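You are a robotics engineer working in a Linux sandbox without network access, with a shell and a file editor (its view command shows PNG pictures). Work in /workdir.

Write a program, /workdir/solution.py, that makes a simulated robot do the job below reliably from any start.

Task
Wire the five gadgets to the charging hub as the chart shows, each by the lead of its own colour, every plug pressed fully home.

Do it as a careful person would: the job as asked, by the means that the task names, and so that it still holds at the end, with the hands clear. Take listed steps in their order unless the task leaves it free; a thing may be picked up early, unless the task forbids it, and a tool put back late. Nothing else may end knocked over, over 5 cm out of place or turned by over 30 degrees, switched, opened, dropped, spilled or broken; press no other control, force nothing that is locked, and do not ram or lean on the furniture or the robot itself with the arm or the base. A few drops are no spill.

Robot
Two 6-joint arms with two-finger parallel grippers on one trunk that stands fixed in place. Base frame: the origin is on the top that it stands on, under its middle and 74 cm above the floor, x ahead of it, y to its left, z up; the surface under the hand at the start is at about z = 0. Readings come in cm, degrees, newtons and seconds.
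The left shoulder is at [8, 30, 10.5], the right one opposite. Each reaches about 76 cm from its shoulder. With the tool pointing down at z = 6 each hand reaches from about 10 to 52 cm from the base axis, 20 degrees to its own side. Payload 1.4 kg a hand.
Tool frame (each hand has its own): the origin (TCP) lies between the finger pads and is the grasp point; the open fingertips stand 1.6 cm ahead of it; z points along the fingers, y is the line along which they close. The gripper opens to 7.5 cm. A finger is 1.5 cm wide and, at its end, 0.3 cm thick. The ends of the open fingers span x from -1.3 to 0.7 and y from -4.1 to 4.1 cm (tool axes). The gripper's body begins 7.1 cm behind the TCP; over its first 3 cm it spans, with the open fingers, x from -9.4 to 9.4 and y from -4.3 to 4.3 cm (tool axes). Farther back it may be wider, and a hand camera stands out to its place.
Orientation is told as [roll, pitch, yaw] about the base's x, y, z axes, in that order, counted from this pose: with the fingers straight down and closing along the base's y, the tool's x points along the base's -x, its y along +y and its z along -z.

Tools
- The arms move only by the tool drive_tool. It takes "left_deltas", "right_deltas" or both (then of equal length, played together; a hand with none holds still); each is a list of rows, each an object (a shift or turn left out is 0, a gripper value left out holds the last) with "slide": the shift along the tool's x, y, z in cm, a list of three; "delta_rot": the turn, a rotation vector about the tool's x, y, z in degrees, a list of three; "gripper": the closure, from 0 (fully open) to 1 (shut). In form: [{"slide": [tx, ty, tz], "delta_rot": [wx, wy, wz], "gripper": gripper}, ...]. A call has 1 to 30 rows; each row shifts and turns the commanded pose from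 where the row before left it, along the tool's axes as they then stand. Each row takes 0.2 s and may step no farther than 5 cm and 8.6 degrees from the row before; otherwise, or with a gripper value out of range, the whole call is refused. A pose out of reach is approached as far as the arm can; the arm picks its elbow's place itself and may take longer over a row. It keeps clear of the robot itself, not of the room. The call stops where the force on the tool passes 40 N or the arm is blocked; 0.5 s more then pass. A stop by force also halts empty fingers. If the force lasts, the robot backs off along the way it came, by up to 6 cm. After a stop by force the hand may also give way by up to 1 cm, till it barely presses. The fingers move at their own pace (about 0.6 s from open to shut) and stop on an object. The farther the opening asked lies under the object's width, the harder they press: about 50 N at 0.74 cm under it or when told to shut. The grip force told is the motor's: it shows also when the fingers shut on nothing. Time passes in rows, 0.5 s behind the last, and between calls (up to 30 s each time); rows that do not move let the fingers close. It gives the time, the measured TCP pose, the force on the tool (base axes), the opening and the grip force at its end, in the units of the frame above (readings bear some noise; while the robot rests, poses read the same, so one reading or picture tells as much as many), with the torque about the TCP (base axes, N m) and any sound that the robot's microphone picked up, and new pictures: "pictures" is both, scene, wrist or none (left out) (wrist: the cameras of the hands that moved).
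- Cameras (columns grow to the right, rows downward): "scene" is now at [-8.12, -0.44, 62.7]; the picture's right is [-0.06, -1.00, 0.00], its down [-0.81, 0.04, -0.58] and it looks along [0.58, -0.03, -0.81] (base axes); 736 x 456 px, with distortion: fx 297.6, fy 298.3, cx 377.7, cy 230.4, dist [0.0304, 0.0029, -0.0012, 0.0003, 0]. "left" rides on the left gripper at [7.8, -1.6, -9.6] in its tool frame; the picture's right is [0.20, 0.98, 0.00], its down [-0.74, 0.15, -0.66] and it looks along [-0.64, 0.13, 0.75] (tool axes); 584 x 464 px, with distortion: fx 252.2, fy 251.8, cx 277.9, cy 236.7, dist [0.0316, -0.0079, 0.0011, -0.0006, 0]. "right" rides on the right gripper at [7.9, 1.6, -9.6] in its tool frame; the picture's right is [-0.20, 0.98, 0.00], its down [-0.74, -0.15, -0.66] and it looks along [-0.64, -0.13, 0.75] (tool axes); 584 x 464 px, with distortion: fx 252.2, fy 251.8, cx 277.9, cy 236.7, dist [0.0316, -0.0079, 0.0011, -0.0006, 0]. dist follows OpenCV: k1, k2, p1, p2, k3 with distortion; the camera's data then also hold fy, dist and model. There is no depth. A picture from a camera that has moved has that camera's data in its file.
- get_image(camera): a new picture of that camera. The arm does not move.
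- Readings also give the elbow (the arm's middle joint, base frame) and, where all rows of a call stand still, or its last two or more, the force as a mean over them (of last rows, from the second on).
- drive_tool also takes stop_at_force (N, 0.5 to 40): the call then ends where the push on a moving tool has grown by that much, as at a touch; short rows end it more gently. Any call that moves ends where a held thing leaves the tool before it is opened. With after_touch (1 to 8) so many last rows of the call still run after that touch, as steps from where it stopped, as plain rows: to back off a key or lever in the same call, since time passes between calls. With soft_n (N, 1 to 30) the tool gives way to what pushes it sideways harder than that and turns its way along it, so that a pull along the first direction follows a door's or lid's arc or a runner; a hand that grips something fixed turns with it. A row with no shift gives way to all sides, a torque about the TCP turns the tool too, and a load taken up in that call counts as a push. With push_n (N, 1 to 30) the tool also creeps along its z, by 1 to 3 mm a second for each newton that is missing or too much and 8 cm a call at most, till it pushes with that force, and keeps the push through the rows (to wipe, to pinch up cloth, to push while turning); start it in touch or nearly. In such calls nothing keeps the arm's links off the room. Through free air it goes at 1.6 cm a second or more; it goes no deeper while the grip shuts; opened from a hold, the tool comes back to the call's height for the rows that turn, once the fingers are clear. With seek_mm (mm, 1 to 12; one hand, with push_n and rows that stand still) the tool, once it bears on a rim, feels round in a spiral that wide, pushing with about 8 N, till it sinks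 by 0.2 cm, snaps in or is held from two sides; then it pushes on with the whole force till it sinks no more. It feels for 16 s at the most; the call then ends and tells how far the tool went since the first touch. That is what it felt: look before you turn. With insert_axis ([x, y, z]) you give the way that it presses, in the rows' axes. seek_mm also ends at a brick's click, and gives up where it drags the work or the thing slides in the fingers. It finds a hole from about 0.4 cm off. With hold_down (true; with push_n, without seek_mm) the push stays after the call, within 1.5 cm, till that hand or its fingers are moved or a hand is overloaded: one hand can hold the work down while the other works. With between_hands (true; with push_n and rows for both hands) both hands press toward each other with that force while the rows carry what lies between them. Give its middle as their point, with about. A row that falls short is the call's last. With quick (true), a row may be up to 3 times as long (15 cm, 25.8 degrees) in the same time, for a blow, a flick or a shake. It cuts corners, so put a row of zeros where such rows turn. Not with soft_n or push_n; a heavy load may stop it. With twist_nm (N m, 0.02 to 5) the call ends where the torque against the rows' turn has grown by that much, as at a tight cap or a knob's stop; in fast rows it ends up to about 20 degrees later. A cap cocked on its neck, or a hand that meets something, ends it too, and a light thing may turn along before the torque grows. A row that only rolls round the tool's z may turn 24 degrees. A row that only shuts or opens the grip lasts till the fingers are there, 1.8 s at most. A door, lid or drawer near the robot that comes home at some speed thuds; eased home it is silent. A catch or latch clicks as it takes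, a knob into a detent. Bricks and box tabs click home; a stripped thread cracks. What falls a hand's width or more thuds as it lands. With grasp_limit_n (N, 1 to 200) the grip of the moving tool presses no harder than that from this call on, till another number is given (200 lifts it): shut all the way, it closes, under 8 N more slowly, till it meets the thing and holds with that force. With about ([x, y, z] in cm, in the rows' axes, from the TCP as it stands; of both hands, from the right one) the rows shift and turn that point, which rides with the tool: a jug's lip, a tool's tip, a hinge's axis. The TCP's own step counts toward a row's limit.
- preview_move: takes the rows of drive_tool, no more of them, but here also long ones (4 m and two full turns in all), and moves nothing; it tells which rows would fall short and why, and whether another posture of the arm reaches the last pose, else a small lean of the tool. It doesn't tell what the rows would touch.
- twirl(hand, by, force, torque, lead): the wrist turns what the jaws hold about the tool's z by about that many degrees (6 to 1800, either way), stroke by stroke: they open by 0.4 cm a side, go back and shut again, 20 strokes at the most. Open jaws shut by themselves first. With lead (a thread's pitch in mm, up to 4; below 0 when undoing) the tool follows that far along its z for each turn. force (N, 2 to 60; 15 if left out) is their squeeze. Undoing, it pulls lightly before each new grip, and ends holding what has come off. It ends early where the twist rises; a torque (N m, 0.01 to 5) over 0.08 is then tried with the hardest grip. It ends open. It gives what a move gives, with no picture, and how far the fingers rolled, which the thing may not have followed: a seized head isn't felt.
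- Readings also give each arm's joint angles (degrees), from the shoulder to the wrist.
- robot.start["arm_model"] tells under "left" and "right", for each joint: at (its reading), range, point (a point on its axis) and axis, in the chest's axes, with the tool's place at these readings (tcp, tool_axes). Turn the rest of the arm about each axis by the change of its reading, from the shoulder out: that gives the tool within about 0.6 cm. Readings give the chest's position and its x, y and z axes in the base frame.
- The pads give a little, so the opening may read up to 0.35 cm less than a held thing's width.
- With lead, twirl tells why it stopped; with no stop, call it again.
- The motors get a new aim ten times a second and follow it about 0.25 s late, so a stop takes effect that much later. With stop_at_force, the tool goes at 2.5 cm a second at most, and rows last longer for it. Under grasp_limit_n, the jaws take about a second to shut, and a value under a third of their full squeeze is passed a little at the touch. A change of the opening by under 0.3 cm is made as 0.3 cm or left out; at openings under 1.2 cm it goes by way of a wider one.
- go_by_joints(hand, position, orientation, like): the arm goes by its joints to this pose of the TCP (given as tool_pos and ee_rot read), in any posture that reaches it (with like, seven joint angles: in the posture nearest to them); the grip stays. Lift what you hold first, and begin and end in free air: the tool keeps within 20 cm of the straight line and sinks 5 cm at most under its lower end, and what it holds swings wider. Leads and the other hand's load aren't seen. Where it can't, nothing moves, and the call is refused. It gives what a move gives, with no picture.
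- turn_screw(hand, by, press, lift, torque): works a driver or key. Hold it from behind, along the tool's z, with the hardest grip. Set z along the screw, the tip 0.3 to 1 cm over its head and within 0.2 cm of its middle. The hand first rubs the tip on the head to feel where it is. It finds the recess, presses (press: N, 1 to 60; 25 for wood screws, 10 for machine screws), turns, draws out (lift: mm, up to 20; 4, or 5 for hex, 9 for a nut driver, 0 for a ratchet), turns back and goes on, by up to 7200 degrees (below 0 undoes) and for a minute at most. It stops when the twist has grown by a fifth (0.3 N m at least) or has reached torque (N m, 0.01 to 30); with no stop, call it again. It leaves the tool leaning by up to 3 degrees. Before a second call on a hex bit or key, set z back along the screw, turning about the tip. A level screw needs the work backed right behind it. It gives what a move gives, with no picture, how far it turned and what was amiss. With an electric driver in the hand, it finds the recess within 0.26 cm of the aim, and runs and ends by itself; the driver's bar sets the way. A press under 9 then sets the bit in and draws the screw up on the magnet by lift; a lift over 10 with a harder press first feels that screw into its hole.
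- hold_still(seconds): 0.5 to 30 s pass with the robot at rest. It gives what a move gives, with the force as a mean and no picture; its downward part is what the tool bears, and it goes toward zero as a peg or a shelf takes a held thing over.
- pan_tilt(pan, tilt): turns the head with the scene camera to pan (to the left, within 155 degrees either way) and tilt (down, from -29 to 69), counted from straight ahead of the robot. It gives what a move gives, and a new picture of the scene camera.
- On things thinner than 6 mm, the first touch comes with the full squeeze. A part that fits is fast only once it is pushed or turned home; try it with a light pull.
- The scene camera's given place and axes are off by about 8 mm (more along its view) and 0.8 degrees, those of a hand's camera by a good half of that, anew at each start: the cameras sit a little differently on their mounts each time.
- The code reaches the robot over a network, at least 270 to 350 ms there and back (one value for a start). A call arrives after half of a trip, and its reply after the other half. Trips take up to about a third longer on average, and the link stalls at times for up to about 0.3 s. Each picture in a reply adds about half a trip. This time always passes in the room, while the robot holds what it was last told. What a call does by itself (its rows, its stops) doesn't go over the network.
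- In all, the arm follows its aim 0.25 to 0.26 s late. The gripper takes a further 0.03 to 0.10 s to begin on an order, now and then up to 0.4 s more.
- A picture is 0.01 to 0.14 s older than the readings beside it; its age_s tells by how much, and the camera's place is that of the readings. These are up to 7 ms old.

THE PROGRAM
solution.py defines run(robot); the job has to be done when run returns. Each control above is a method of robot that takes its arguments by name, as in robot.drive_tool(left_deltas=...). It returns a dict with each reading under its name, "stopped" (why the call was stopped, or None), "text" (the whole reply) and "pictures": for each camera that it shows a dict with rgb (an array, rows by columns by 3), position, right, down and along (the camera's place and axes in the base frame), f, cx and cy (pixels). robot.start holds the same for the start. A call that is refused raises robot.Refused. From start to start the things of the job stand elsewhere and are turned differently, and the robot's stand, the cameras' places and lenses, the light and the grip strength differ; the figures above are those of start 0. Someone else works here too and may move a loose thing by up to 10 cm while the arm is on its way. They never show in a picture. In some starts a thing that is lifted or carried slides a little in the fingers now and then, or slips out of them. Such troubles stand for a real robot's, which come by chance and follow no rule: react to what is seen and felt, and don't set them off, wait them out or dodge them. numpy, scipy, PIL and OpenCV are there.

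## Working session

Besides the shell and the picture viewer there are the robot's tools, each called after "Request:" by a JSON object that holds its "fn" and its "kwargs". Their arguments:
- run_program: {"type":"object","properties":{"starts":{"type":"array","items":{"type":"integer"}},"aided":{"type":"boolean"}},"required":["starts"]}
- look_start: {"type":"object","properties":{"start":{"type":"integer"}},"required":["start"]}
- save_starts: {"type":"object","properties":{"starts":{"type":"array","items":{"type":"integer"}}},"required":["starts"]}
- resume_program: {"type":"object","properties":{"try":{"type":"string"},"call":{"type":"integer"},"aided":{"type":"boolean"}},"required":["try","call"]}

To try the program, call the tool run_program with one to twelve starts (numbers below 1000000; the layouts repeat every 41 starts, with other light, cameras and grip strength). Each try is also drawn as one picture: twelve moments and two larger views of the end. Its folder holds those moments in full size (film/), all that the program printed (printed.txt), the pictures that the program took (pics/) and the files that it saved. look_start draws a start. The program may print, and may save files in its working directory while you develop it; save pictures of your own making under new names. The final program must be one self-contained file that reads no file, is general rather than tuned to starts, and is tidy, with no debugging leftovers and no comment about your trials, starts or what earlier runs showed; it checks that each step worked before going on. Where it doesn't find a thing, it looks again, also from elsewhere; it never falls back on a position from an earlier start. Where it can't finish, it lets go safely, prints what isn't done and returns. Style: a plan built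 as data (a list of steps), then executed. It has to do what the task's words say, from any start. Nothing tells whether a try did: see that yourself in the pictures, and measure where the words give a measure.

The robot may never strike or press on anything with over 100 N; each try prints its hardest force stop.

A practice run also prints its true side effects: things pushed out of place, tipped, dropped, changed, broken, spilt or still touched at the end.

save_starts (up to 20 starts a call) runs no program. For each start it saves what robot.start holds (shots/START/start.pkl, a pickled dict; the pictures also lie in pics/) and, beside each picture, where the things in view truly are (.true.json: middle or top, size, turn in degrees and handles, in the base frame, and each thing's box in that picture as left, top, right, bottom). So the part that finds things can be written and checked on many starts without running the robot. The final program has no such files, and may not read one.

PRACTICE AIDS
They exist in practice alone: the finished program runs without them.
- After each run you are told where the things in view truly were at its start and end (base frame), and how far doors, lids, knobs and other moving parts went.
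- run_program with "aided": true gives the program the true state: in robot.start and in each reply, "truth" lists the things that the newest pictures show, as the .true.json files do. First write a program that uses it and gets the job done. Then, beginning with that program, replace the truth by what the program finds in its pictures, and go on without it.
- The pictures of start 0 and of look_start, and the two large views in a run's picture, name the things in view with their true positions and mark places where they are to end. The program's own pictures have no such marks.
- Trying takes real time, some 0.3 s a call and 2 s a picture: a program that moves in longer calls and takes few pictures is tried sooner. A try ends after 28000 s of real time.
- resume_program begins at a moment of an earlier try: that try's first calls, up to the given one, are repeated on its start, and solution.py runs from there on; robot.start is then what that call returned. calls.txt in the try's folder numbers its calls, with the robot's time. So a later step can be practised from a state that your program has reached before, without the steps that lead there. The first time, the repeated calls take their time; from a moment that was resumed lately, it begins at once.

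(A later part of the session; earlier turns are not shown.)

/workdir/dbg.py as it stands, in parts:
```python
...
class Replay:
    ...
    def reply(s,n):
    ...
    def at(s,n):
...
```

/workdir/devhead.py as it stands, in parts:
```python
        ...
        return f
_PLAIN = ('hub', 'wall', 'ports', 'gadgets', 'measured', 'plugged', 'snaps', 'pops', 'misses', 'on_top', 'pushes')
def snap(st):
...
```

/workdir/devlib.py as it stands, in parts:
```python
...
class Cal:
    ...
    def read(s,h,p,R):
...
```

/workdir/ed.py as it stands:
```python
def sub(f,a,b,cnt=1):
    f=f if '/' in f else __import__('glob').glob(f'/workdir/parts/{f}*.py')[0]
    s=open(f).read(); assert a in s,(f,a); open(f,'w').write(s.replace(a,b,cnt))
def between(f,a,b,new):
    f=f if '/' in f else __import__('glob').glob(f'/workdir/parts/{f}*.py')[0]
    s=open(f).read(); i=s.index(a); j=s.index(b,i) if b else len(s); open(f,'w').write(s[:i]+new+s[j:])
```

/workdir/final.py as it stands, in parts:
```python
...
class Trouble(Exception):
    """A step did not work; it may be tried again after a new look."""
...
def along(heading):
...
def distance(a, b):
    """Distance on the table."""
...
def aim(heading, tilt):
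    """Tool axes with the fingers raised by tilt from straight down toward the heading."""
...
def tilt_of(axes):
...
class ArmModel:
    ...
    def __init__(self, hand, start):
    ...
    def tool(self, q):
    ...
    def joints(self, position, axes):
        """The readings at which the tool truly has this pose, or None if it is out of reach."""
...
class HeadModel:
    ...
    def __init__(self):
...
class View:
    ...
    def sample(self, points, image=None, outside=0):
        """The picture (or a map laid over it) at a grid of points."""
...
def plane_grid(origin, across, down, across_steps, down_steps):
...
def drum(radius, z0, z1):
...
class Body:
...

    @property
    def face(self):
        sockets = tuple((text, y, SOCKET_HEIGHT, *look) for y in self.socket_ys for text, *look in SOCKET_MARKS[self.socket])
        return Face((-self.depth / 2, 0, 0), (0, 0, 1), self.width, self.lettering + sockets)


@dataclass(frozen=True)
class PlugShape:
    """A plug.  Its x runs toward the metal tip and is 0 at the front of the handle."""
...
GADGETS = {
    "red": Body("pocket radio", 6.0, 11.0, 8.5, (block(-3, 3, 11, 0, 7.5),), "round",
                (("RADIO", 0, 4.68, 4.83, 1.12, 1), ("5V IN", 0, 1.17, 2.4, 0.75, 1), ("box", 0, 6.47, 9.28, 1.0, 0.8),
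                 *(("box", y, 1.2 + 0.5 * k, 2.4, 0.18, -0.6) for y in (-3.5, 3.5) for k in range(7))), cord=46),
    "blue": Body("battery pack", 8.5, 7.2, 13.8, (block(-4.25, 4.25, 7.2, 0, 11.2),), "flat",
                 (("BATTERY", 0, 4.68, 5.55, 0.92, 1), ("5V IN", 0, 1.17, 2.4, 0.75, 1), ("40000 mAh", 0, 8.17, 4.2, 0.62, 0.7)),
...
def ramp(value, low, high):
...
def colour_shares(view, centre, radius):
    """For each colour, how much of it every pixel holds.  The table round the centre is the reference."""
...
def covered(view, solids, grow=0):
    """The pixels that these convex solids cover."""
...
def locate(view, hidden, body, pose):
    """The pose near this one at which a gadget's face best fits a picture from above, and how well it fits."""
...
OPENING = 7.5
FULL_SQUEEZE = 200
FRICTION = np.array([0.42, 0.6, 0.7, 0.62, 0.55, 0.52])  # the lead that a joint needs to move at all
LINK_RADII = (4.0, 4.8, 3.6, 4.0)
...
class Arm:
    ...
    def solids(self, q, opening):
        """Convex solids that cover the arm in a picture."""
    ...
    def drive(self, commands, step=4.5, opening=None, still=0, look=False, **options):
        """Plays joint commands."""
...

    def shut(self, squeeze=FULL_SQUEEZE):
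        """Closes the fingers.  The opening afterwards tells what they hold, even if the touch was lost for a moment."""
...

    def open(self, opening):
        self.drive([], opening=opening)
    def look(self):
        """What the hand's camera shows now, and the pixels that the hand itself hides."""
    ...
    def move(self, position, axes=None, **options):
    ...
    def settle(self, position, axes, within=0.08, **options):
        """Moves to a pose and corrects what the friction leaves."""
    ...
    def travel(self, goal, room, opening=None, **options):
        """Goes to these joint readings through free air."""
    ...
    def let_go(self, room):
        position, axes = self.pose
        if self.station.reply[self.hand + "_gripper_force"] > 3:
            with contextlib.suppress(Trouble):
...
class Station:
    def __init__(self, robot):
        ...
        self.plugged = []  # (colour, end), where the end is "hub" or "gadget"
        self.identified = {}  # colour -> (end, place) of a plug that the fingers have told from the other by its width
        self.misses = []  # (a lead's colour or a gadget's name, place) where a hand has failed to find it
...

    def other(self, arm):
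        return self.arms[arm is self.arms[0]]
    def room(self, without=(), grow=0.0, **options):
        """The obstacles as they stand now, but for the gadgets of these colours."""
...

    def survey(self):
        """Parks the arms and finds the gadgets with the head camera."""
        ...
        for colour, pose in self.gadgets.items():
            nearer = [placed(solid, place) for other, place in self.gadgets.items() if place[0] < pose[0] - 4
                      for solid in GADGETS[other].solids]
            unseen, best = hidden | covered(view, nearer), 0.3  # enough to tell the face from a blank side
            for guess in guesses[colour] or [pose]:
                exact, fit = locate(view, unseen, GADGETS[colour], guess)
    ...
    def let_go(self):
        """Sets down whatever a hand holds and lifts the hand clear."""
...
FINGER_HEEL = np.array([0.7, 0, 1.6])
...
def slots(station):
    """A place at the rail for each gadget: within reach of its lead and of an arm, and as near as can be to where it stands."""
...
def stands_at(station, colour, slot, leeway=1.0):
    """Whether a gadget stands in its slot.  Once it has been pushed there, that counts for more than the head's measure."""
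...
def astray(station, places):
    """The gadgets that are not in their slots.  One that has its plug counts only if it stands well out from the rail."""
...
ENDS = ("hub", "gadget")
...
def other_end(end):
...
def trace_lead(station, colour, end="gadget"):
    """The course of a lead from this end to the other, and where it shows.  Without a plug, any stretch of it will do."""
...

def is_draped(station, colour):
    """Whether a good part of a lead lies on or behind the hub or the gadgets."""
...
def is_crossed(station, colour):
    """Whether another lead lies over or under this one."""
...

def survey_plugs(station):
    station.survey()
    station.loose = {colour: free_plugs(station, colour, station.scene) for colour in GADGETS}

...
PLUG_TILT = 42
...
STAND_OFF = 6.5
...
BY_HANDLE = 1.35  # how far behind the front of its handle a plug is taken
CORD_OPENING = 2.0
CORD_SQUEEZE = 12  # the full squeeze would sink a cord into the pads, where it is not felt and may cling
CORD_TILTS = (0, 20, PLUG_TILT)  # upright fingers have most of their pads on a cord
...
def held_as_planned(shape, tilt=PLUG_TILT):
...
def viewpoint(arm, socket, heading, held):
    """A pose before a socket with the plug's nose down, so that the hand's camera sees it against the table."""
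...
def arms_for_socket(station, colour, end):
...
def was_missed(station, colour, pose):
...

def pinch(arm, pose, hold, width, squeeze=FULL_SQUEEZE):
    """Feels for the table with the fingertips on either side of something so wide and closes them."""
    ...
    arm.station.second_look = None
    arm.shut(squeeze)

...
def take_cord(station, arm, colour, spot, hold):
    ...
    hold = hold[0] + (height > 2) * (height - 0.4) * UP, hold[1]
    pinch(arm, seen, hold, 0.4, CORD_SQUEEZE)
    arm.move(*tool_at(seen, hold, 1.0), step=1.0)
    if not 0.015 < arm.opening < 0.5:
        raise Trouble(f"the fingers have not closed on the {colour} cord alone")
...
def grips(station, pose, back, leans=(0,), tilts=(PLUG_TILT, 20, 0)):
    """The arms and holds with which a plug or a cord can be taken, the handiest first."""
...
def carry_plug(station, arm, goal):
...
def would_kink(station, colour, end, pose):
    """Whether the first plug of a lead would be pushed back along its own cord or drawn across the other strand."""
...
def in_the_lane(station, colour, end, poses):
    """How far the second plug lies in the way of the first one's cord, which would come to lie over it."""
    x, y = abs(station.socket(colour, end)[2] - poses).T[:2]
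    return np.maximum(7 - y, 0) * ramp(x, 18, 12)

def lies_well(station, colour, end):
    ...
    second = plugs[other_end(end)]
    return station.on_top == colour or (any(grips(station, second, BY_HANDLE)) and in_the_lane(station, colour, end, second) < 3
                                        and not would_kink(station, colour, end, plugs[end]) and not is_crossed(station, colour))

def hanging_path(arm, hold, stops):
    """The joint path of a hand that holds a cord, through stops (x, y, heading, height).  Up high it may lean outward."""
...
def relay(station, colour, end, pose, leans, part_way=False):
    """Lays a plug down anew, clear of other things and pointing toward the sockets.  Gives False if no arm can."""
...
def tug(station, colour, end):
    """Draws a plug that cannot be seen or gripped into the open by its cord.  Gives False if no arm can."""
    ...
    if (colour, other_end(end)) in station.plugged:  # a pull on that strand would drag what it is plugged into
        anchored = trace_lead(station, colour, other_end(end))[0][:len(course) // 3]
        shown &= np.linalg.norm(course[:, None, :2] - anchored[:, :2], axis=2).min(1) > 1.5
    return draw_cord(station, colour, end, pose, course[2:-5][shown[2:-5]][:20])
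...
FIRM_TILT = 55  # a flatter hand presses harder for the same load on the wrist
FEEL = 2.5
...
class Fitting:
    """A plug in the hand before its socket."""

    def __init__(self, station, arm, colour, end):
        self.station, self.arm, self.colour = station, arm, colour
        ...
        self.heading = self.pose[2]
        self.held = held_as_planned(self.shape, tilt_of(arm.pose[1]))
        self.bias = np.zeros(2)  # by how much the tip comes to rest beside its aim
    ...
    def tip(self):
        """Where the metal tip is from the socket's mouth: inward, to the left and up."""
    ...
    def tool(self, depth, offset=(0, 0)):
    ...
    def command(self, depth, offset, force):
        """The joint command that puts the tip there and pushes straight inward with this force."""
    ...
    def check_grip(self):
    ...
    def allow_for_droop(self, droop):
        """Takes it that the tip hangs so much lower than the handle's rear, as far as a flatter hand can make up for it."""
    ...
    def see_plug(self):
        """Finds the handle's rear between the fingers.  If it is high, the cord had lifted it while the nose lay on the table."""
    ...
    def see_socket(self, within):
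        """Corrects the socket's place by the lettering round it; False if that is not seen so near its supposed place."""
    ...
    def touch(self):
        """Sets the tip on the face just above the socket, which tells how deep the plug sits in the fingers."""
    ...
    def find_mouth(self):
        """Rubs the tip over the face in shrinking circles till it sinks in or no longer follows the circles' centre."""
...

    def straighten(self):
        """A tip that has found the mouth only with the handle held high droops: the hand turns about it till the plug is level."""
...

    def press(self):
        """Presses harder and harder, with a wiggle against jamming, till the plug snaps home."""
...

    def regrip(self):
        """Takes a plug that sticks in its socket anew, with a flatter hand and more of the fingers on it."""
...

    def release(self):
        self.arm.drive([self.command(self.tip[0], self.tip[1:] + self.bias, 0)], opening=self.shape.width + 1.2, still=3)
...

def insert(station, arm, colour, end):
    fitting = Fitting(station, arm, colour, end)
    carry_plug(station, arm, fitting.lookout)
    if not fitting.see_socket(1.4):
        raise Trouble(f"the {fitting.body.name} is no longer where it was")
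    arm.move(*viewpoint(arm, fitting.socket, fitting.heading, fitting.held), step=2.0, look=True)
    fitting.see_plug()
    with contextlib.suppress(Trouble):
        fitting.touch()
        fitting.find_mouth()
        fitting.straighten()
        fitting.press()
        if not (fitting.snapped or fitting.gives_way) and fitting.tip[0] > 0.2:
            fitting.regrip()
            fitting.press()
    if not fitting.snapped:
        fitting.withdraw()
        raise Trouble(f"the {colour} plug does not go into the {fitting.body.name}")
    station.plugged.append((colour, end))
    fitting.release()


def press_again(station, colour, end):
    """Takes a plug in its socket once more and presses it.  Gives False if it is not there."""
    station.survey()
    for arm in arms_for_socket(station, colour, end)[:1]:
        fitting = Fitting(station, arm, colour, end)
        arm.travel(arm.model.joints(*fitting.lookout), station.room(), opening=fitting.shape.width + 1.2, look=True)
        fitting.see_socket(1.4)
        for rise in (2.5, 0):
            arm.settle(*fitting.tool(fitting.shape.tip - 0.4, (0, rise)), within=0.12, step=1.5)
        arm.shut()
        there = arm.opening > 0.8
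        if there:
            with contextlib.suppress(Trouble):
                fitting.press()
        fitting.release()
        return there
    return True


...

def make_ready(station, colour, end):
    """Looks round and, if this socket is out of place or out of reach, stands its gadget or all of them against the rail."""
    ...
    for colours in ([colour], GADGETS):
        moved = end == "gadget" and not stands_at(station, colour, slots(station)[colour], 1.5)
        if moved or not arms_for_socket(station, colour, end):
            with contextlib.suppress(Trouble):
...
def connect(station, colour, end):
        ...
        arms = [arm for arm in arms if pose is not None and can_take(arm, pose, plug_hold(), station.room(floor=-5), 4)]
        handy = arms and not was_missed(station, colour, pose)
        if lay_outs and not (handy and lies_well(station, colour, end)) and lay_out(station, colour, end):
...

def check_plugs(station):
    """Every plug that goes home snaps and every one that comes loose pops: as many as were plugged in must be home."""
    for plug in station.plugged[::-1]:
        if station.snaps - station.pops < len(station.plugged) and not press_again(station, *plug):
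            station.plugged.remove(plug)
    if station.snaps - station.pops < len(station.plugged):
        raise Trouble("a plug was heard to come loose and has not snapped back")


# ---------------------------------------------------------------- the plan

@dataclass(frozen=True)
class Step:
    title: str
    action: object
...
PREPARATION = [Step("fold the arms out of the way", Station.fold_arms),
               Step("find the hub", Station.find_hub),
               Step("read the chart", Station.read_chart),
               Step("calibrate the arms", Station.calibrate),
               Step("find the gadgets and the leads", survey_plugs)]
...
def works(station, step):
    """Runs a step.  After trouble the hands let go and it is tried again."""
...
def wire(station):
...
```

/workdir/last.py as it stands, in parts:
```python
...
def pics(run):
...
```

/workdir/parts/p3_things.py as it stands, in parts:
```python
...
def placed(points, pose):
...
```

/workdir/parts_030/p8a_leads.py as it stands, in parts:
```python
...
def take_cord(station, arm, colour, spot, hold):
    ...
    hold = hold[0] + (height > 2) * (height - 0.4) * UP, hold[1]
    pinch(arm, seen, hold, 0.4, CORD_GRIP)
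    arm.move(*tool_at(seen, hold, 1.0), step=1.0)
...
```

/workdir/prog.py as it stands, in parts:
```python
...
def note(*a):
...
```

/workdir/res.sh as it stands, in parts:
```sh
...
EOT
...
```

```bash
cd /workdir && cat > e1.py <<'EOT'
from ed import *
sub('p5','FULL_SQUEEZE = 200\n','')
between('p5','    def shut(self','    def open(self','''    def shut(self, opening=0.0):
        """Closes the fingers.  The readings afterwards tell what they hold, even if the touch was lost for a moment."""
        with contextlib.suppress(Trouble):
            self.drive([], opening=opening)
        self.rest_height = self.pose[0][2]

''')
sub('p5','''    @property
    def force(self):
        return np.array(self.station.reply[self.hand + "_wrist_force"])
''','''    @property
    def squeezes(self):
        return self.station.reply[self.hand + "_gripper_force"] > 1.5
  #DEV
    @property  #DEV
    def force(self):  #DEV
        return np.array(self.station.reply[self.hand + "_wrist_force"])  #DEV
''')
sub('p5','if self.station.reply[self.hand + "_gripper_force"] > 3:','if self.squeezes:')
sub('p8a','CORD_SQUEEZE = 12  # the full squeeze would sink a cord into the pads, where it is not felt and may cling',
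 'CORD_GRIP = 0.26  # fingers that shut fully would sink a cord into their pads, where it is not felt and may cling')
sub('p8a','width, squeeze=FULL_SQUEEZE):','width, grip=0.0):')
sub('p8a','arm.shut(squeeze)','arm.shut(grip)')
sub('p8a','0.4, CORD_SQUEEZE)','0.4, CORD_GRIP)')
sub('p8a','if not 0.015 < arm.opening < 0.5:','if not arm.squeezes or arm.opening > 0.5:')
sub('p8a','''def survey_plugs(station):
    station.survey()
''','''def lies_under(station, colour, end, pose):
    """Whether the strand from the plug that is in passes over the loose one.  Taken with it, it would drag the gadget along."""
    if (colour, other_end(end)) not in station.plugged:
        return False
    return min(distance(place, pose - BY_HANDLE * along(pose[2])) for place in anchored_strand(station, colour, other_end(end))) < 1.9


def shows_in_socket(station, colour, end):
    """Whether a cord seems to come out of this socket, unless the robot hides the place."""
    view, hidden, shares = station.scene
    _, pose, socket = station.socket(colour, end)
    grid = plane_grid(socket, along(pose[2] + 90), along(pose[2]), np.linspace(-0.8, 0.8, 9), np.linspace(-4.5, -3, 4))
    return view.sample(grid, np.maximum(shares[colour + " cord"], hidden)).max(1).mean() > 0.25


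def survey_plugs(station):
    station.survey()
    if not station.all_home:
        station.plugged = [plug for plug in station.plugged if shows_in_socket(station, *plug)]
''')
sub('p8a','''def is_draped(''','''def anchored_strand(station, colour, end):
    """The stretch of a lead next to the plug that is in at this end."""
    return trace_lead(station, colour, end)[0][:GADGETS[colour].cord // 3]


def is_draped(''')
sub('p8a','''        anchored = trace_lead(station, colour, other_end(end))[0][:len(course) // 3]
''','''        anchored = anchored_strand(station, colour, other_end(end))
''')
sub('p8a','np.maximum(7 - y, 0) * ramp(x, 18, 12)','np.maximum(9 - y, 0) * ramp(x, 18, 12)')
between('p8a','    return station.on_top == colour or (any(grips','def hanging_path','''    return in_the_lane(station, colour, end, second) < 5 and (station.on_top == colour or (
        any(grips(station, second, BY_HANDLE)) and not would_kink(station, colour, end, plugs[end]) and not is_crossed(station, colour)))


''')
sub('p6','''    def other(self, arm):''','''    @property
    def all_home(self):
        """Every plug that goes home snaps and every one that comes loose pops: as many as were plugged in must be home."""
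        return self.snaps - self.pops >= len(self.plugged)

    def other(self, arm):''')
sub('p6','''        self.identified = {}''','''        self.stuck = []  # those among them that have not snapped, but would not come out either
        self.identified = {}''')
sub('p8b','def __init__(self, station, arm, colour, end):','def __init__(self, station, arm, colour, end, tilt):')
sub('p8b','held_as_planned(self.shape, tilt_of(arm.pose[1]))','held_as_planned(self.shape, tilt)')
between('p8b','    def straighten(self):','    def press(self):','''    def straighten(self, leeway):
        """A tip that enters the mouth only with the handle held high droops: the hand turns about it till the plug is level."""
        if self.tip[2] > leeway + 0.15:
            self.allow_for_droop(self.tip[2] - leeway)
            self.arm.drive([self.command(self.tip[0], self.tip[1:], FEEL)], step=0.6)
            note("straightened", tilt_of(self.held[1].T), self.tip)  #DEV

''')
between('p8b','    def regrip(self):','    def release(self):','''    def regrip(self, tilt):
        """Takes a plug that sticks in its socket anew, with more of the fingers on it."""
        depth, offset = self.tip[0], self.tip[1:]
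        self.arm.drive([self.command(depth, offset + self.bias, 0)], opening=self.shape.width + 0.8, still=2)
        axes = aim(0, tilt)
        self.held = (np.array([1.75, 0, 0.9]) + axes @ FINGER_HEEL) @ axes, axes.T
        self.arm.settle(*self.tool(depth, offset), within=0.12, step=1.0)
        self.arm.shut()
        self.check_grip()

    def seat(self):
        """Presses the plug home.  One that sticks is taken anew: steeply if it has to be levelled, else with a flatter hand."""
        self.straighten(0.2)
        self.press()
        for _ in range(2):
            if self.snapped or self.gives_way or self.tip[0] < 0.2:
                break
            self.regrip(PLUG_TILT if self.tip[2] > 0.25 else FIRM_TILT)
            self.straighten(-0.15)
            self.press()

    def withdraw(self):
        """Wiggles the plug out and backs off.  Gives False if it stays stuck."""
        for force in (-8, -14, -20) if self.tip[0] > 0.2 else (0,):
            centre, depth = self.tip[1:], self.tip[0]
            self.arm.drive([self.command(depth - 0.1 * k, centre + 0.4 * along(60 * k)[:2], force * k / 8) for k in range(1, 9)], step=0)
            note("pulled", force, self.tip, self.arm.force)  #DEV
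            if self.tip[0] < -0.5 or not force:
                self.arm.move(*self.tool(-STAND_OFF), step=1.5)
                return True
        return False

''')
between('p8b','def insert(','def make_ready(','''def insert(station, arm, colour, end):
    fitting = Fitting(station, arm, colour, end, tilt_of(arm.pose[1]))
    carry_plug(station, arm, fitting.lookout)
    if not fitting.see_socket(1.4):
        raise Trouble(f"the {fitting.body.name} is no longer where it was")
    arm.move(*viewpoint(arm, fitting.socket, fitting.heading, fitting.held), step=2.0, look=True)
    fitting.see_plug()
    with contextlib.suppress(Trouble):
        fitting.touch()
        fitting.find_mouth()
        fitting.seat()
    if not fitting.snapped:
        if fitting.withdraw():
            raise Trouble(f"the {colour} plug does not go into the {fitting.body.name}")
        station.stuck.append((colour, end))
    station.plugged.append((colour, end))
    fitting.release()


def press_again(station, arm, colour, end):
    """Takes a plug in its socket once more and presses it.  If it is not there, it has to be plugged in anew."""
    fitting = Fitting(station, arm, colour, end, PLUG_TILT)
    arm.travel(arm.model.joints(*fitting.lookout), station.room(), opening=fitting.shape.width + 1.2, look=True)
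    if not fitting.see_socket(1.4):
        raise Trouble(f"the {fitting.body.name} is no longer where it was")
    for rise in (2.5, -0.3):
        arm.settle(*fitting.tool(fitting.shape.tip - 0.2, (0, rise)), within=0.12, step=1.5)
    fitting.held = fitting.held[0] + 0.3 * fitting.held[1][:, 2], fitting.held[1]
    arm.shut()
    note("AGAIN", colour, end, arm.opening)  #DEV
    if arm.opening < 0.8:
        station.plugged.remove((colour, end))
    else:
        with contextlib.suppress(Trouble):
            fitting.press()
    fitting.release()


def is_blocked(station, colour, end, pose):
    return pose is None or was_missed(station, colour, pose) or lies_under(station, colour, end, pose)


def make_handy(station, colour, end, pose):
    """Shifts a plug toward where it can be taken from behind, by the gentlest means at hand.  Gives False if there is none."""
    if is_blocked(station, colour, end, pose):
        return tug(station, colour, end)
    return (relay(station, colour, end, pose, (0, 9, -9))
            or abs(pose[2]) > 100 and relay(station, colour, end, pose, (0, 9, -9), part_way=True)
            or tug(station, colour, end) or relay(station, colour, end, pose, (17, -17)))


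''')
sub('p8b','''        moved = end == "gadget" and not stands_at(station, colour, slots(station)[colour], 1.5)
''','''        slot = slots(station)[colour]
        moved = astray(station, {colour: slot}) and not stands_at(station, colour, slot, 1.5)
''')
sub('p8b','handy = arms and not was_missed(station, colour, pose)','handy = arms and not is_blocked(station, colour, end, pose)')
between('p8b','def check_plugs(',None,'''def check_plugs(station):
    """As long as a snap is missing, presses the plugs again: first those that stuck, then the others from the last one back."""
    for plug in sorted(station.plugged[::-1], key=lambda plug: plug not in station.stuck):
        for arm in arms_for_socket(station, *plug)[::-1][:1 + (plug in station.stuck)]:
            if not station.all_home:
                survey_plugs(station)
            if plug in station.plugged and not station.all_home:
                try:
                    press_again(station, arm, *plug)
                except Trouble:
                    station.let_go()
    if not station.all_home:
        raise Trouble("a plug has not been heard to snap home")
''')
EOT
python3 e1.py && python3 build.py && python3 -c "import prog, final" && cat t_len.py | head -20 && cat > t_sock.py <<'EOT'
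from t_len import *
import collections
def val(station,colour,end):
    view, hidden, shares = station.scene
    _, pose, socket = station.socket(colour, end)
    grid = plane_grid(socket, along(pose[2] + 90), along(pose[2]), np.linspace(-0.8, 0.8, 9), np.linspace(-4.5, -3, 4))
    return view.sample(grid, np.maximum(shares[colour + " cord"], hidden)).max(1).mean()
D=collections.defaultdict(list)
for r in sorted(glob.glob('runs/032_*')):
    R=Replay(r[5:]); ks=[i for i,cam in R.pics() if cam=='scene' and i>150]
    for k in ks[::5]+ks[-1:]:
        st,_,view,_=R.look(k)
        robot=[drum(5,0,12),*(s for a in st.arms for s in a.solids(a.q,a.opening))]
        st.scene=view,covered(view,robot,1),colour_shares(view,st.hub-[15,0,0],25)
        if not st.plugged: continue
        for c in GADGETS:
            for e in ENDS: D[c,e,(c,e) in st.plugged].append((round(float(val(st,c,e)),2),r[-3:],k))
for k in sorted(D): v=sorted(D[k]); print(k,len(v),v[:3] if k[2] else np.percentile([x[0] for x in v],[25,50,75,90]))
EOT
python3 t_sock.py
```

```text
from dbg import *
import sys,prog
prog.note=lambda *a:None
def scene(R,n):
    "station with the head view of the survey at or after call n"
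    k=next(i for i,c in R.pics() if c=='scene' and i>=n); st,_,view,_=R.look(k)
    robot=[drum(5,0,12),*(s for a in st.arms for s in a.solids(a.q,a.opening))]
    st.scene=view,covered(view,robot,1),colour_shares(view,st.hub-[15,0,0],25)
    st.loose={c:free_plugs(st,c,st.scene) for c in GADGETS}
    return st
if __name__=='__main__':
  for r in sorted(glob.glob('runs/022_*')):
    R=Replay(r[5:]); st=scene(R,R.snaps[1]+1); s=r[9:]
    for c in GADGETS:
        L=st.loose[c]; s+=f' | {c[0]}'
        for e,p in L.items():
            t=lead_from(st,c,e); o=L.get(other_end(e))
            if o is not None:
                d=np.hypot(*(t[:,:2]-(o-3.2*along(o[2]))[:2]).T); k=d[8:].argmin()+8 if len(d)>8 else 0
                s+=f' {k}/{len(t)}({d[k]:.1f})'
('blue', 'gadget', False) 10 [0.06 0.07 0.07 0.08]
('blue', 'gadget', True) 73 [(0.95, '206', 469), (0.99, '206', 169), (0.99, '206', 284)]
('blue', 'hub', False) 14 [0.04 0.05 0.05 0.06]
('blue', 'hub', True) 69 [(0.98, '206', 284), (0.98, '206', 384), (0.99, '206', 169)]
('green', 'gadget', False) 7 [0.04 0.06 0.07 0.07]
('green', 'gadget', True) 76 [(1.0, '206', 284), (1.0, '206', 384), (1.0, '206', 469)]
('green', 'hub', False) 8 [0.06 0.09 0.11 0.27]
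('green', 'hub', True) 75 [(0.0, '237', 513), (0.0, '237', 547), (0.65, '217', 410)]
('red', 'gadget', False) 39 [0.15 0.18 0.2  0.23]
('red', 'gadget', True) 44 [(0.99, '206', 469), (1.0, '208', 392), (1.0, '208', 488)]
('red', 'hub', False) 44 [0.07 0.08 0.09 0.1 ]
('red', 'hub', True) 39 [(1.0, '206', 469), (1.0, '208', 392), (1.0, '208', 488)]
('white', 'gadget', False) 43 [0.08 0.1  0.32 0.37]
('white', 'gadget', True) 40 [(0.0, '262', 162), (0.0, '262', 276), (0.0, '262', 381)]
('white', 'hub', False) 40 [0.08 0.1  0.13 0.18]
('white', 'hub', True) 43 [(1.0, '206', 384), (1.0, '206', 469), (1.0, '208', 392)]
('yellow', 'gadget', False) 39 [0.04 0.05 0.07 0.08]
('yellow', 'gadget', True) 44 [(0.0, '237', 381), (0.01, '237', 425), (0.04, '237', 492)]
('yellow', 'hub', False) 50 [0.03 0.04 0.05 0.07]
('yellow', 'hub', True) 33 [(0.96, '206', 469), (0.97, '245', 476), (0.97, '245', 476)]
```

```bash
cd /workdir && python3 hv.py 2 0.9 032_start262:s162 032_start262:s381; python3 lg.py 032_start262 155 165 | grep "gadget white";  python3 lg.py 032_start262 375 385 | grep "gadget white"
```

```text
162  gadget white [ 49.04 -25.2 37.74] 0.3 [-0.9 1.46 9.32]
381  gadget white [ 49.06 -25.16 38.33] 0.3 [-0.94 1.29 8.54]
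```

View /workdir/v/a.png

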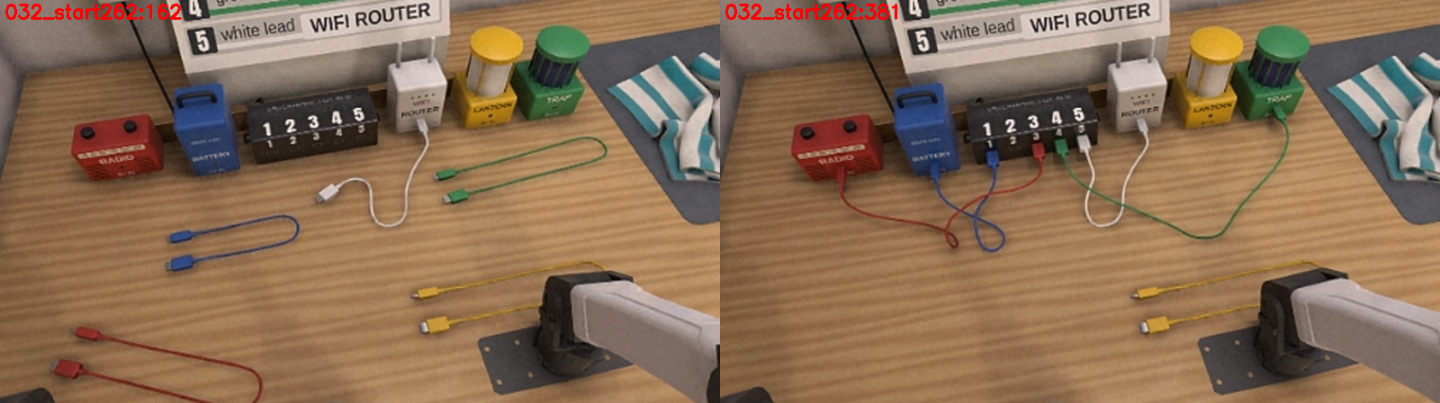

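```bash
cd /workdir && cat > e2.py <<'EOT'
from ed import *
between('p8a','def shows_in_socket','def survey_plugs','''def is_empty(station, colour, end):
    """Whether a socket is in plain view and no cord comes out of it."""
    view, hidden, shares = station.scene
    _, pose, socket = station.socket(colour, end)
    grid = plane_grid(socket, along(pose[2] + 90), along(pose[2]), np.linspace(-0.8, 0.8, 9), np.linspace(-4.5, -3, 4))
    cord = np.maximum(shares[colour + " cord"], hidden | covered(view, station.standing_before(pose)))
    return (end == "hub" or colour in station.measured) and view.sample(grid, cord).max(1).mean() < 0.45


''')
sub('p8a','if shows_in_socket(station, *plug)]','if not is_empty(station, *plug)]')
sub('p6','''            nearer = [placed(solid, place) for other, place in self.gadgets.items() if place[0] < pose[0] - 4
                      for solid in GADGETS[other].solids]
            unseen, best = hidden | covered(view, nearer), 0.3  # enough to tell the face from a blank side
''','''            unseen = hidden | covered(view, self.standing_before(pose))
            best = 0.3  # enough to tell the face from a blank side
''')
sub('p6','''    def survey(self):''','''    def standing_before(self, pose):
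        """The solids of the gadgets that may hide a thing at this pose from the head."""
        return [placed(solid, place) for colour, place in self.gadgets.items() if place[0] < pose[0] - 4
                for solid in GADGETS[colour].solids]

    def survey(self):''')
EOT
python3 e2.py && python3 build.py && cat t_router.py; grep -n "def find_gadget" -A32 parts/p3_things.py; cat > t_router2.py <<'EOT'
from t_len import *
import collections
for r in sorted(glob.glob('runs/03[02]_*')):
    R=Replay(r[5:]); ks=[i for i,cam in R.pics() if cam=='scene' and i>100]; out=[]
    for k in ks[::9]+ks[-1:]:
        st,_,view,_=R.look(k)
        robot=[drum(5,0,12),*(s for a in st.arms for s in a.solids(a.q,a.opening))]
        hidden,shares=covered(view,robot,1),colour_shares(view,st.hub-[15,0,0],25)
        best,p=0.3,None
        gs=find_gadget(view,shares,'white',st.hub)
        for g in gs:
            exact,fit=locate(view,hidden,GADGETS['white'],g)
            if fit>best: p,best=exact if fit>.45 else g,fit
            if best>.58: break
        p=gs[0] if p is None else p
        out.append(f"{k}:{p[0]-st.hub[0]:.1f},{p[2]:.0f}({best:.2f})")
    print(r[5:],*out,flush=True)
EOT
timeout 550 python3 t_router2.py
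```

```text
from t_len import *
import time
for r in sorted(glob.glob('runs/03[02]_*')):
    R=Replay(r[5:]); L=open(r+'/log.txt').read().splitlines(); n=0; F={}
    for l in L:
        if m:=re.match(r'#(\d+)',l): n=int(m[1])
        if m:=re.match(r'  gadget (white|blue) \[(.*?)\] (\S+)',l): F[n,m[1]]=float(m[3])
    first=min(k[0] for k in F if k[0]>30)
    K=[(first,'white')]+[k for k in F if F[k]<.5 and k[0]>30][::4][:5]
    for n,c in K:
        st,_,view,_=R.look(n); sh=colour_shares(view,st.hub-[15,0,0],25); hid=np.zeros(view.rgb.shape[:2],bool)
        G=find_gadget(view,sh,c,st.hub); out=[(g,*locate(view,hid,GADGETS[c],g)) for g in G]; b=max(out,key=lambda o:o[2]) if out else None
        print(r[5:],n,c,F[n,c],'best',b and b[1].round(1),*[f'| {(g-b[1]).round(1)} {f:.2f}' for g,e,f in out],flush=True)
373:def find_gadget(view, shares, colour, hub):
374-    """The poses that a gadget's outline in a head view allows, the likeliest first."""
375-    def beyond(height, x, y):
376-        rows, columns = np.mgrid[:view.rgb.shape[0], :view.rgb.shape[1]]
377-        places = view.on_level(np.c_[columns.ravel(), rows.ravel()], height).reshape(*rows.shape, 3)
378-        return (places[..., 0] > rail_x(hub) + x) | (abs(places[..., 1] - hub[1]) > y)
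379-
380-    body, values = GADGETS[colour], evidence(shares, colour)
381-    values[covered(view, [rail_solid(hub)]) & (values < 0)] = 0
382-    looks = [(values, body)]
383-    if colour == "white":  # the chart's stand and the walls are white as well, and in the shade only the router's top is
384-        top = top_of(body.solids[0])
385-        looks = [(np.where(beyond(top[0, 2], 0.8, 38), -0.3, 2 * shares["bright white"] - 1), replace(body, solids=(top,))),
386-                 (np.where(beyond(0, 4, 46), 0, values), body)]
387-    ranges = (hub[0] - 24, hub[0] + (5 if colour == "white" else 22)), (hub[1] - 56, hub[1] + 48)
388-    poses = [pose for look in looks if (pose := find_body(view, *look, *ranges)) is not None]
389-    return poses + [pose + [0, 0, by] for pose in poses for by in (-90, 90)
390-                    if is_squarish(body) and pose[0] < rail_x(hub) and abs(pose[2] + by) < 70]
030_start183 105:-4.8,6(0.71) 242:0.9,0(0.73) 388:0.9,1(0.72) 553:0.9,1(0.61) 663:0.9,1(0.60) 776:0.8,-0(0.64) 791:0.8,0(0.64)
030_start184 109:-4.3,3(0.70) 276:0.9,0(0.72) 397:0.9,-0(0.72) 539:0.9,0(0.67) 698:0.9,-0(0.66) 719:0.9,0(0.67)
030_start185 104:0.8,1(0.68) 266:0.9,0(0.60) 450:0.9,0(0.59) 516:0.9,0(0.59)
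030_start186 118:0.9,-0(0.74) 293:0.9,-0(0.74) 450:0.9,-0(0.66) 512:1.0,-0(0.67)
030_start189 118:0.9,0(0.70) 276:0.9,1(0.61) 423:0.9,1(0.61) 538:0.9,1(0.61)
030_start192 106:0.9,-0(0.71) 239:0.9,-0(0.71) 382:0.9,-0(0.71) 567:0.9,-0(0.66) 686:0.9,-0(0.67)
030_start194 121:0.9,1(0.74) 235:0.9,0(0.74) 297:0.9,1(0.74) 306:0.9,1(0.74) 343:0.9,1(0.74) 473:0.9,1(0.74) 543:0.9,0(0.74) 602:0.9,0(0.74) 661:0.9,1(0.74) 670:0.9,1(0.74) 714:0.9,0(0.74) 763:0.9,0(0.74) 799:0.9,1(0.74)
030_start197 118:0.9,-0(0.72) 262:0.9,-1(0.72) 391:0.9,-0(0.72) 564:0.9,0(0.68) 698:0.9,0(0.67) 721:0.9,1(0.68)
030_start200 105:0.9,2(0.68) 248:1.0,3(0.60) 371:1.0,3(0.60) 545:0.9,2(0.61) 672:0.9,3(0.60)
030_start201 112:0.9,-0(0.71) 311:0.9,0(0.68) 425:0.9,0(0.68)
030_start221 106:0.9,0(0.69) 278:0.9,-0(0.61) 412:0.9,0(0.61) 594:0.9,1(0.60)
030_start222 108:0.8,0(0.73) 262:0.8,1(0.73) 361:0.8,0(0.73) 527:0.9,-0(0.64) 621:0.9,0(0.63)
032_start206 109:0.9,-0(0.72) 299:0.4,-1(0.72) 469:1.0,-1(0.63)
032_start208 107:-3.2,-16(0.75) 278:0.9,0(0.73) 464:0.9,1(0.66) 488:0.9,0(0.66)
032_start211 115:0.9,1(0.72) 263:0.9,0(0.72) 466:0.9,1(0.69) 515:0.9,1(0.69)
032_start217 109:0.9,-0(0.74) 285:0.9,-1(0.68) 410:0.9,-1(0.67)
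032_start224 103:-4.8,7(0.73) 212:0.9,1(0.74) 382:0.9,1(0.65) 564:0.9,0(0.66) 564:0.9,0(0.66)
032_start228 112:-4.1,22(0.63) 277:0.9,0(0.73) 463:0.9,-0(0.67) 463:0.9,-0(0.67)
032_start235 116:0.9,-0(0.75) 287:0.9,-0(0.75) 436:0.9,-0(0.66)
032_start237 112:0.9,1(0.69) 314:0.9,1(0.70) 425:0.9,1(0.66) 491:-0.2,-2(0.30) 529:-0.2,1(0.30) 588:-0.1,-1(0.30) 647:-0.1,-0(0.30) 719:-0.3,3(0.30) 726:-0.2,1(0.30)
032_start240 103:-0.9,19(0.70) 235:-0.9,19(0.69) 244:-0.9,19(0.70) 262:-0.8,20(0.69) 324:-0.6,22(0.67) 373:-0.6,22(0.67) 382:-0.6,21(0.66) 419:-0.6,21(0.67) 536:-0.6,21(0.68) 563:-0.5,21(0.68) 572:-0.5,21(0.68) 581:-0.6,21(0.68) 599:-0.5,21(0.68) 625:-0.7,23(0.57)
032_start245 105:0.9,0(0.59) 274:0.9,-0(0.59) 452:0.9,0(0.55) 476:1.0,0(0.55)
032_start262 114:0.9,1(0.73) 316:0.9,1(0.64) 461:0.9,1(0.65)
032_start263 108:0.7,0(0.70) 209:0.7,0(0.70) 410:0.9,0(0.61) 483:0.9,0(0.60)
```

```bash
cd /workdir && ls runs/032_start237/state*.pkl | tr '\n' ' ' | sed 's/runs.032_start237.state//g; s/.pkl//g'; ./res.sh 032_start237 198 "connect(station,'green','hub'); check_plugs(station); survey_plugs(station)"
```

```text
111 134 148 163 198 238 250 267 294 313 338 351 366 380 394 42 421 422 423 424 441 459 478 489 500 511 512 513 514 528 529 546 568 569 570 571 585 586 587 588 589 608 61 618 619 62 643 644 645 646 647 648 649 673 689 715 716 717 718 719 720 721 722 723 724 725 8 86 87 
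```

Request:
{"fn": "resume_program", "kwargs": {"try": "runs/032_start237", "call": 198}}

```text
start 237: the program ran to its end; ended at 622 s after 37 calls; force stops 0; side effects: none; picture: runs/039_start237/film.png
truly, at the start (base frame, cm): red lead middle [21.3, 26.1, 0.2]; blue lead middle [33.1, 26.2, 0.2]; blue wide plug middle [35.7, 36.0, 0.5], turned -27.0 degrees; blue small plug middle [39.5, 33.9, 0.5], turned -27.0 degrees; white lead middle [15.8, -0.6, 0.2]; white wide plug middle [19.1, 8.9, 0.5], turned -31.0 degrees; white small plug middle [22.8, 6.5, 0.5], turned -31.0 degrees; yellow lead middle [29.5, -19.4, 0.2]; yellow wide plug middle [32.6, -9.0, 0.5], turned 22.0 degrees; yellow small plug middle [36.7, -7.3, 0.6], turned 22.0 degrees; green lead middle [46.3, -25.4, 3.7]; green wide plug middle [35.4, -16.9, 0.5], turned 32.0 degrees; green small plug middle [39.1, -14.7, 0.5], turned 32.0 degrees; pocket radio middle [46.6, 33.2, 4.3], turned -94.0 degrees; battery pack middle [47.1, 21.4, 6.9], turned -91.0 degrees; emergency lantern middle [45.8, -24.7, 7.5], turned -97.0 degrees
truly, at the end (base frame, cm): red lead middle [17.9, 25.6, 0.2]; red wide plug middle [15.2, 38.3, 0.5], turned 15.0 degrees; red small plug middle [19.3, 39.5, 0.6], turned 2.0 degrees; blue lead middle [33.2, 16.3, 1.6]; blue wide plug middle [42.0, 11.7, 2.9], turned -90.0 degrees; blue small plug middle [41.5, 21.3, 2.8], turned -88.0 degrees; white lead middle [15.8, -0.6, 0.2]; white wide plug middle [19.1, 8.9, 0.5], turned -31.0 degrees; white small plug middle [22.8, 6.5, 0.5], turned -31.0 degrees; yellow lead middle [29.5, -19.4, 0.2]; yellow wide plug middle [32.6, -9.0, 0.5], turned 22.0 degrees; yellow small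 plug middle [37.1, -7.7, 0.6], turned 23.0 degrees; green lead middle [30.4, -17.5, 1.3]; green wide plug middle [42.0, 0.9, 2.7], turned -90.0 degrees; green small plug middle [41.2, -35.5, 2.7], turned -92.0 degrees
```

```bash
cd /workdir && python3 lg.py 039_start237 205 300 | grep -vE "^[0-9]+ +(#|gadget|plugs|[lr] [0-9])" | cut -c1-170
```

```text
206 down [-0.07 -0.11 -0.31] [-2.2 -6. 9.5]
207 width 1.7 1.8
208 face [-0.04 0.13 -0.04] 0.7 [-5.82 0.26 5.69]
209 held [-0.09 0.94] 0.45 0.25
210 face [-0.14 0.06 -0.08] 0.69 [-1.6 -0.18 -0.46]
214 face [ 0.27 -0.22 -0.06] 0.67 [0.32 0.11 0.98]
214 touch [0.05 0.32 0.96] [-3. -0.9 0.3]
215 spiral [0. 0.] [0. 0.] [ 0.24 -0.03 0.52] [-3.9 -0.4 0.6]
216 straightened 54.99999999999999 [ 0.23 -0.02 0.35]
217 press 11 [ 0.39 -0.08 0.41] [-12.3 -0.3 0.7] False
218 press 17 [ 0.53 -0.14 0.47] [-17.9 0. 1.1] False
219 press 28 [ 0.83 -0.25 0.53] [-27.3 -1.1 -0.9] False
220 press 28 [ 0.91 -0.29 0.55] [-28.3 -0.5 -0.4] False
221 eased [ 0.41 -0.04 0.29] [-2.6 1.5 1.9]
226 straightened 49.15799120563975 [ 0.42 0.07 -0.16]
227 press 11 [ 0.74 -0.01 -0.1 ] [-9.9 1.1 0.2] False
228 press 17 [ 1.24 -0.05 0.08] [-15.3 0.2 1.5] True
229 eased [ 0.92 0.06 -0.07] [-2.1 -1.6 0.4]
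234 SNAP 234
```

```bash
cd /workdir && ./res.sh 032_start237 338 "survey_plugs(station); print(wire(station)); station.pops+=1; works(station, Step('x', lambda s: contextlib.suppress(Trouble) and None)); exec('try: check_plugs(station)\nexcept Trouble as t: print(t)'); survey_plugs(station); print(len(station.plugged))"
```

```text
(no output)
```

Request:
{"fn": "resume_program", "kwargs": {"try": "runs/032_start237", "call": 338}}

```text
start 237: the program ran to its end; ended at 1311 s after 157 calls; force stops 1, the hardest at 46 N; side effects: none; picture: runs/040_start237/film.png
truly, at the start (base frame, cm): red lead middle [21.3, 26.1, 0.2]; blue lead middle [33.1, 26.2, 0.2]; blue wide plug middle [35.7, 36.0, 0.5], turned -27.0 degrees; blue small plug middle [39.5, 33.9, 0.5], turned -27.0 degrees; white lead middle [15.8, -0.6, 0.2]; white wide plug middle [19.1, 8.9, 0.5], turned -31.0 degrees; white small plug middle [22.8, 6.5, 0.5], turned -31.0 degrees; yellow lead middle [29.5, -19.4, 0.2]; yellow wide plug middle [32.6, -9.0, 0.5], turned 22.0 degrees; yellow small plug middle [36.7, -7.3, 0.6], turned 22.0 degrees; green lead middle [46.3, -25.4, 3.7]; green wide plug middle [35.4, -16.9, 0.5], turned 32.0 degrees; green small plug middle [39.1, -14.7, 0.5], turned 32.0 degrees; pocket radio middle [46.6, 33.2, 4.3], turned -94.0 degrees; battery pack middle [47.1, 21.4, 6.9], turned -91.0 degrees; emergency lantern middle [45.8, -24.7, 7.5], turned -97.0 degrees
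truly, at the end (base frame, cm): red lead middle [34.0, 16.6, 2.6]; red wide plug middle [42.0, 4.5, 2.9], turned -90.0 degrees; red small plug middle [44.2, 33.1, 2.8], turned -90.0 degrees; blue lead middle [33.2, 16.3, 1.4]; blue wide plug middle [42.0, 11.7, 2.8], turned -91.0 degrees; blue small plug middle [41.5, 21.3, 2.8], turned -88.0 degrees; white lead middle [33.4, -9.1, 1.7]; white wide plug middle [42.0, -2.7, 2.8], turned -89.0 degrees; white small plug middle [43.5, -12.8, 2.8], turned -90.0 degrees; yellow lead middle [29.4, 2.3, 0.7]; yellow wide plug middle [41.9, 8.1, 2.8], turned -89.0 degrees; yellow small plug middle [41.8, -5.0, 0.6], turned -40.0 degrees; green lead middle [29.3, -19.1, 1.2]; green wide plug middle [40.5, 1.3, 0.5], turned -65.0 degrees; green small plug middle [41.2, -35.5, 2.8], turned -94.0 degrees
[]
9
```

```bash
cd /workdir && python3 lg.py 040_start237 330 900 | grep -E "STEP|TROUBLE|TUG|LAY|TAKE|##|AGAIN|raise|eased" | cut -c1-130
```

```text
339 STEP draw the leads off the gadgets
339 STEP plug in the leads that arch over a gadget
339 STEP stand the gadgets against the rail
340 STEP plug the yellow lead into port 2
341 TAKE yellow hub [ 32.2 -8.1 109.63] right
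357 #357 t=954.7 ## ['heard: snap']
358 eased [ 0.76 -0.02 0.24] [-3.8 -1.3 1. ]
360 STEP plug the white lead into the wifi router
364 LAY white gadget [ 13.74 -6.39 198.9 ] right 0 {'gadget': ([ 33.43, -20.95, 60.89]), 'hub': ([ 29.09, -19.57, 76.53])} 5.17602
380 TAKE white gadget [ 34.13 -21.06 69.83] right
397 #397 t=1057.0 ## ['heard: snap']
398 eased [0.58 0.12 0.21] [-2.3 -0.8 -0.2]
400 STEP plug the white lead into port 5
404 TAKE white hub [ 25.07 -15.02 92.87] right
419 #419 t=1116.8 ## ['heard: snap']
420 eased [ 0.91 -0. 0.2 ] [-1.3 0.1 -0.4]
422 STEP plug the red lead into the pocket radio
426 LAY red gadget [ 17.37 15.15 166.39] left 0 {'gadget': ([30.66, 29.65, 60. ]), 'hub': ([26.85, 31.85, 60. ])} 3.98707245483466
445 TAKE red gadget [30.55 29.19 62.19] left
462 #462 t=1228.7 ## ['heard: snap']
463 eased [0.92 0.13 0.13] [-1.8 0.5 -1.3]
465 STEP plug the red lead into port 3
469 TAKE red hub [23.07 37.17 66.37] left
486 #486 t=1287.5 ## ['heard: snap']
487 eased [ 0.84 -0.04 0.14] [-1. 1.3 -2.6]
489 STEP check that every plug is home
489 STEP take the hands clear
493 STEP x
```

```bash
cd /workdir && cat > e3.py <<'EOT'
from ed import *
between('p8b','def check_plugs(',None,'''def check_plugs(station):
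    """Feels for the plugs whose sockets look empty and, while a snap is missing, for the others: first for those that stuck."""
    survey_plugs(station)
    for plug in sorted(station.plugged[::-1], key=lambda plug: plug not in station.stuck):
        for arm in arms_for_socket(station, *plug)[:1 + (plug in station.stuck)]:
            if plug in station.plugged and (is_empty(station, *plug) or not station.all_home):
                try:
                    press_again(station, arm, *plug)
                except Trouble:
                    station.let_go()
                survey_plugs(station)
    if not station.all_home:
        raise Trouble("a plug has not been heard to snap home")
''')
EOT
python3 e3.py && python3 build.py && cat > t_u2.py <<'EOT'
from t_len import *
import prog
class Done(Exception): pass
def fake(st,arm,c,spot,hold): raise Done
prog.take_cord=fake
for r in sorted(glob.glob('runs/03[02]_*')):
    if '194' in r: continue
    L=open(r+'/log.txt').read().splitlines(); R=Replay(r[5:]); n=0
    for i,l in enumerate(L):
        if m:=re.match(r'#(\d+)',l): n=int(m[1])
        if m:=re.match(r'(TAKE|RELAY) (\w+) (\w+) \[(.*?)\]',l):
            c,e=m[2],m[3]; pose=np.array(m[4].split(),float)
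            if (c,other_end(e)) not in R.at(n).plugged: continue
            if distance(pose,R.at(n).socket(c,other_end(e))[2])>22: continue
            k=max(i for i,cam in R.pics() if cam=='scene' and i<=n); prog.note=lambda *a:None; st=scene(R,k)
            if lies_under(st,c,e,pose):
                print(r[5:],n,c,e,pose,st.socket(c,other_end(e))[2].round(1)); prog.note=lambda *a: a[0]=='TUG' and print('   ',*a)
                try: print(tug(st,c,e))
                except Done: pass
EOT
timeout 550 python3 t_u2.py
```

```text
030_start221 367 red hub [ 39.78  23.05 -37.67] [45.5 24.4  2.8]
    TUG red hub [ 39.78  23.05 -37.67] [ 28.08  28.04 367.33] [ -7.   -12.12   0.  ] left [ 0.  0. -1.]
030_start221 375 red hub [ 37.17  24.04 165.98] [45.5 24.3  2.8]
    TUG red hub [ 39.83  23.18 -31.04] [ 28.94  28.14 364.96] [ -7.   -12.12   0.  ] left [ 0.  0. -1.]
032_start235 158 red hub [41.43 36.68 14.97] [45.6 33.7  2.8]
    TUG red hub [41.43 36.68 14.97] [ 28.56  37.46 338.97] [-10.   0.   0.] left [ 0.  0. -1.]
032_start237 339 yellow hub [ 38.05 -20.84  32.97] [ 43.3 -24.8   2.8]
    TUG yellow hub [ 38.05 -20.84  32.97] [ 26.97 -18.43 347.97] [-5.    8.66  0.  ] right [ 0.  0. -1.]
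```

```bash
cd /workdir && cp -r parts parts_041 && sed -i 's/^LIMIT = .*/LIMIT = 900/' devhead.py && sed -i "s/'on_top', 'pushes')/'on_top', 'pushes', 'stuck')/" devhead.py && cat > x.py <<'EOT'
def run(robot):
    station = Station(robot)
    if all(works(station, step) for step in PREPARATION):
        undone = [step.title for step in wire(station)]
        print(undone, robot.n)
        if not undone:
            for k in np.random.default_rng(robot.n).permutation(10)[:3]:
                plug = station.plugged[k]
                for arm in arms_for_socket(station, *plug)[:1]:
                    works(station, Step('again', press_again, (arm, *plug)))
                survey_plugs(station)
            print(len(station.plugged), station.all_home)
EOT
python3 build.py x.py && python3 -c "import prog"
```

```text
(no output)
```

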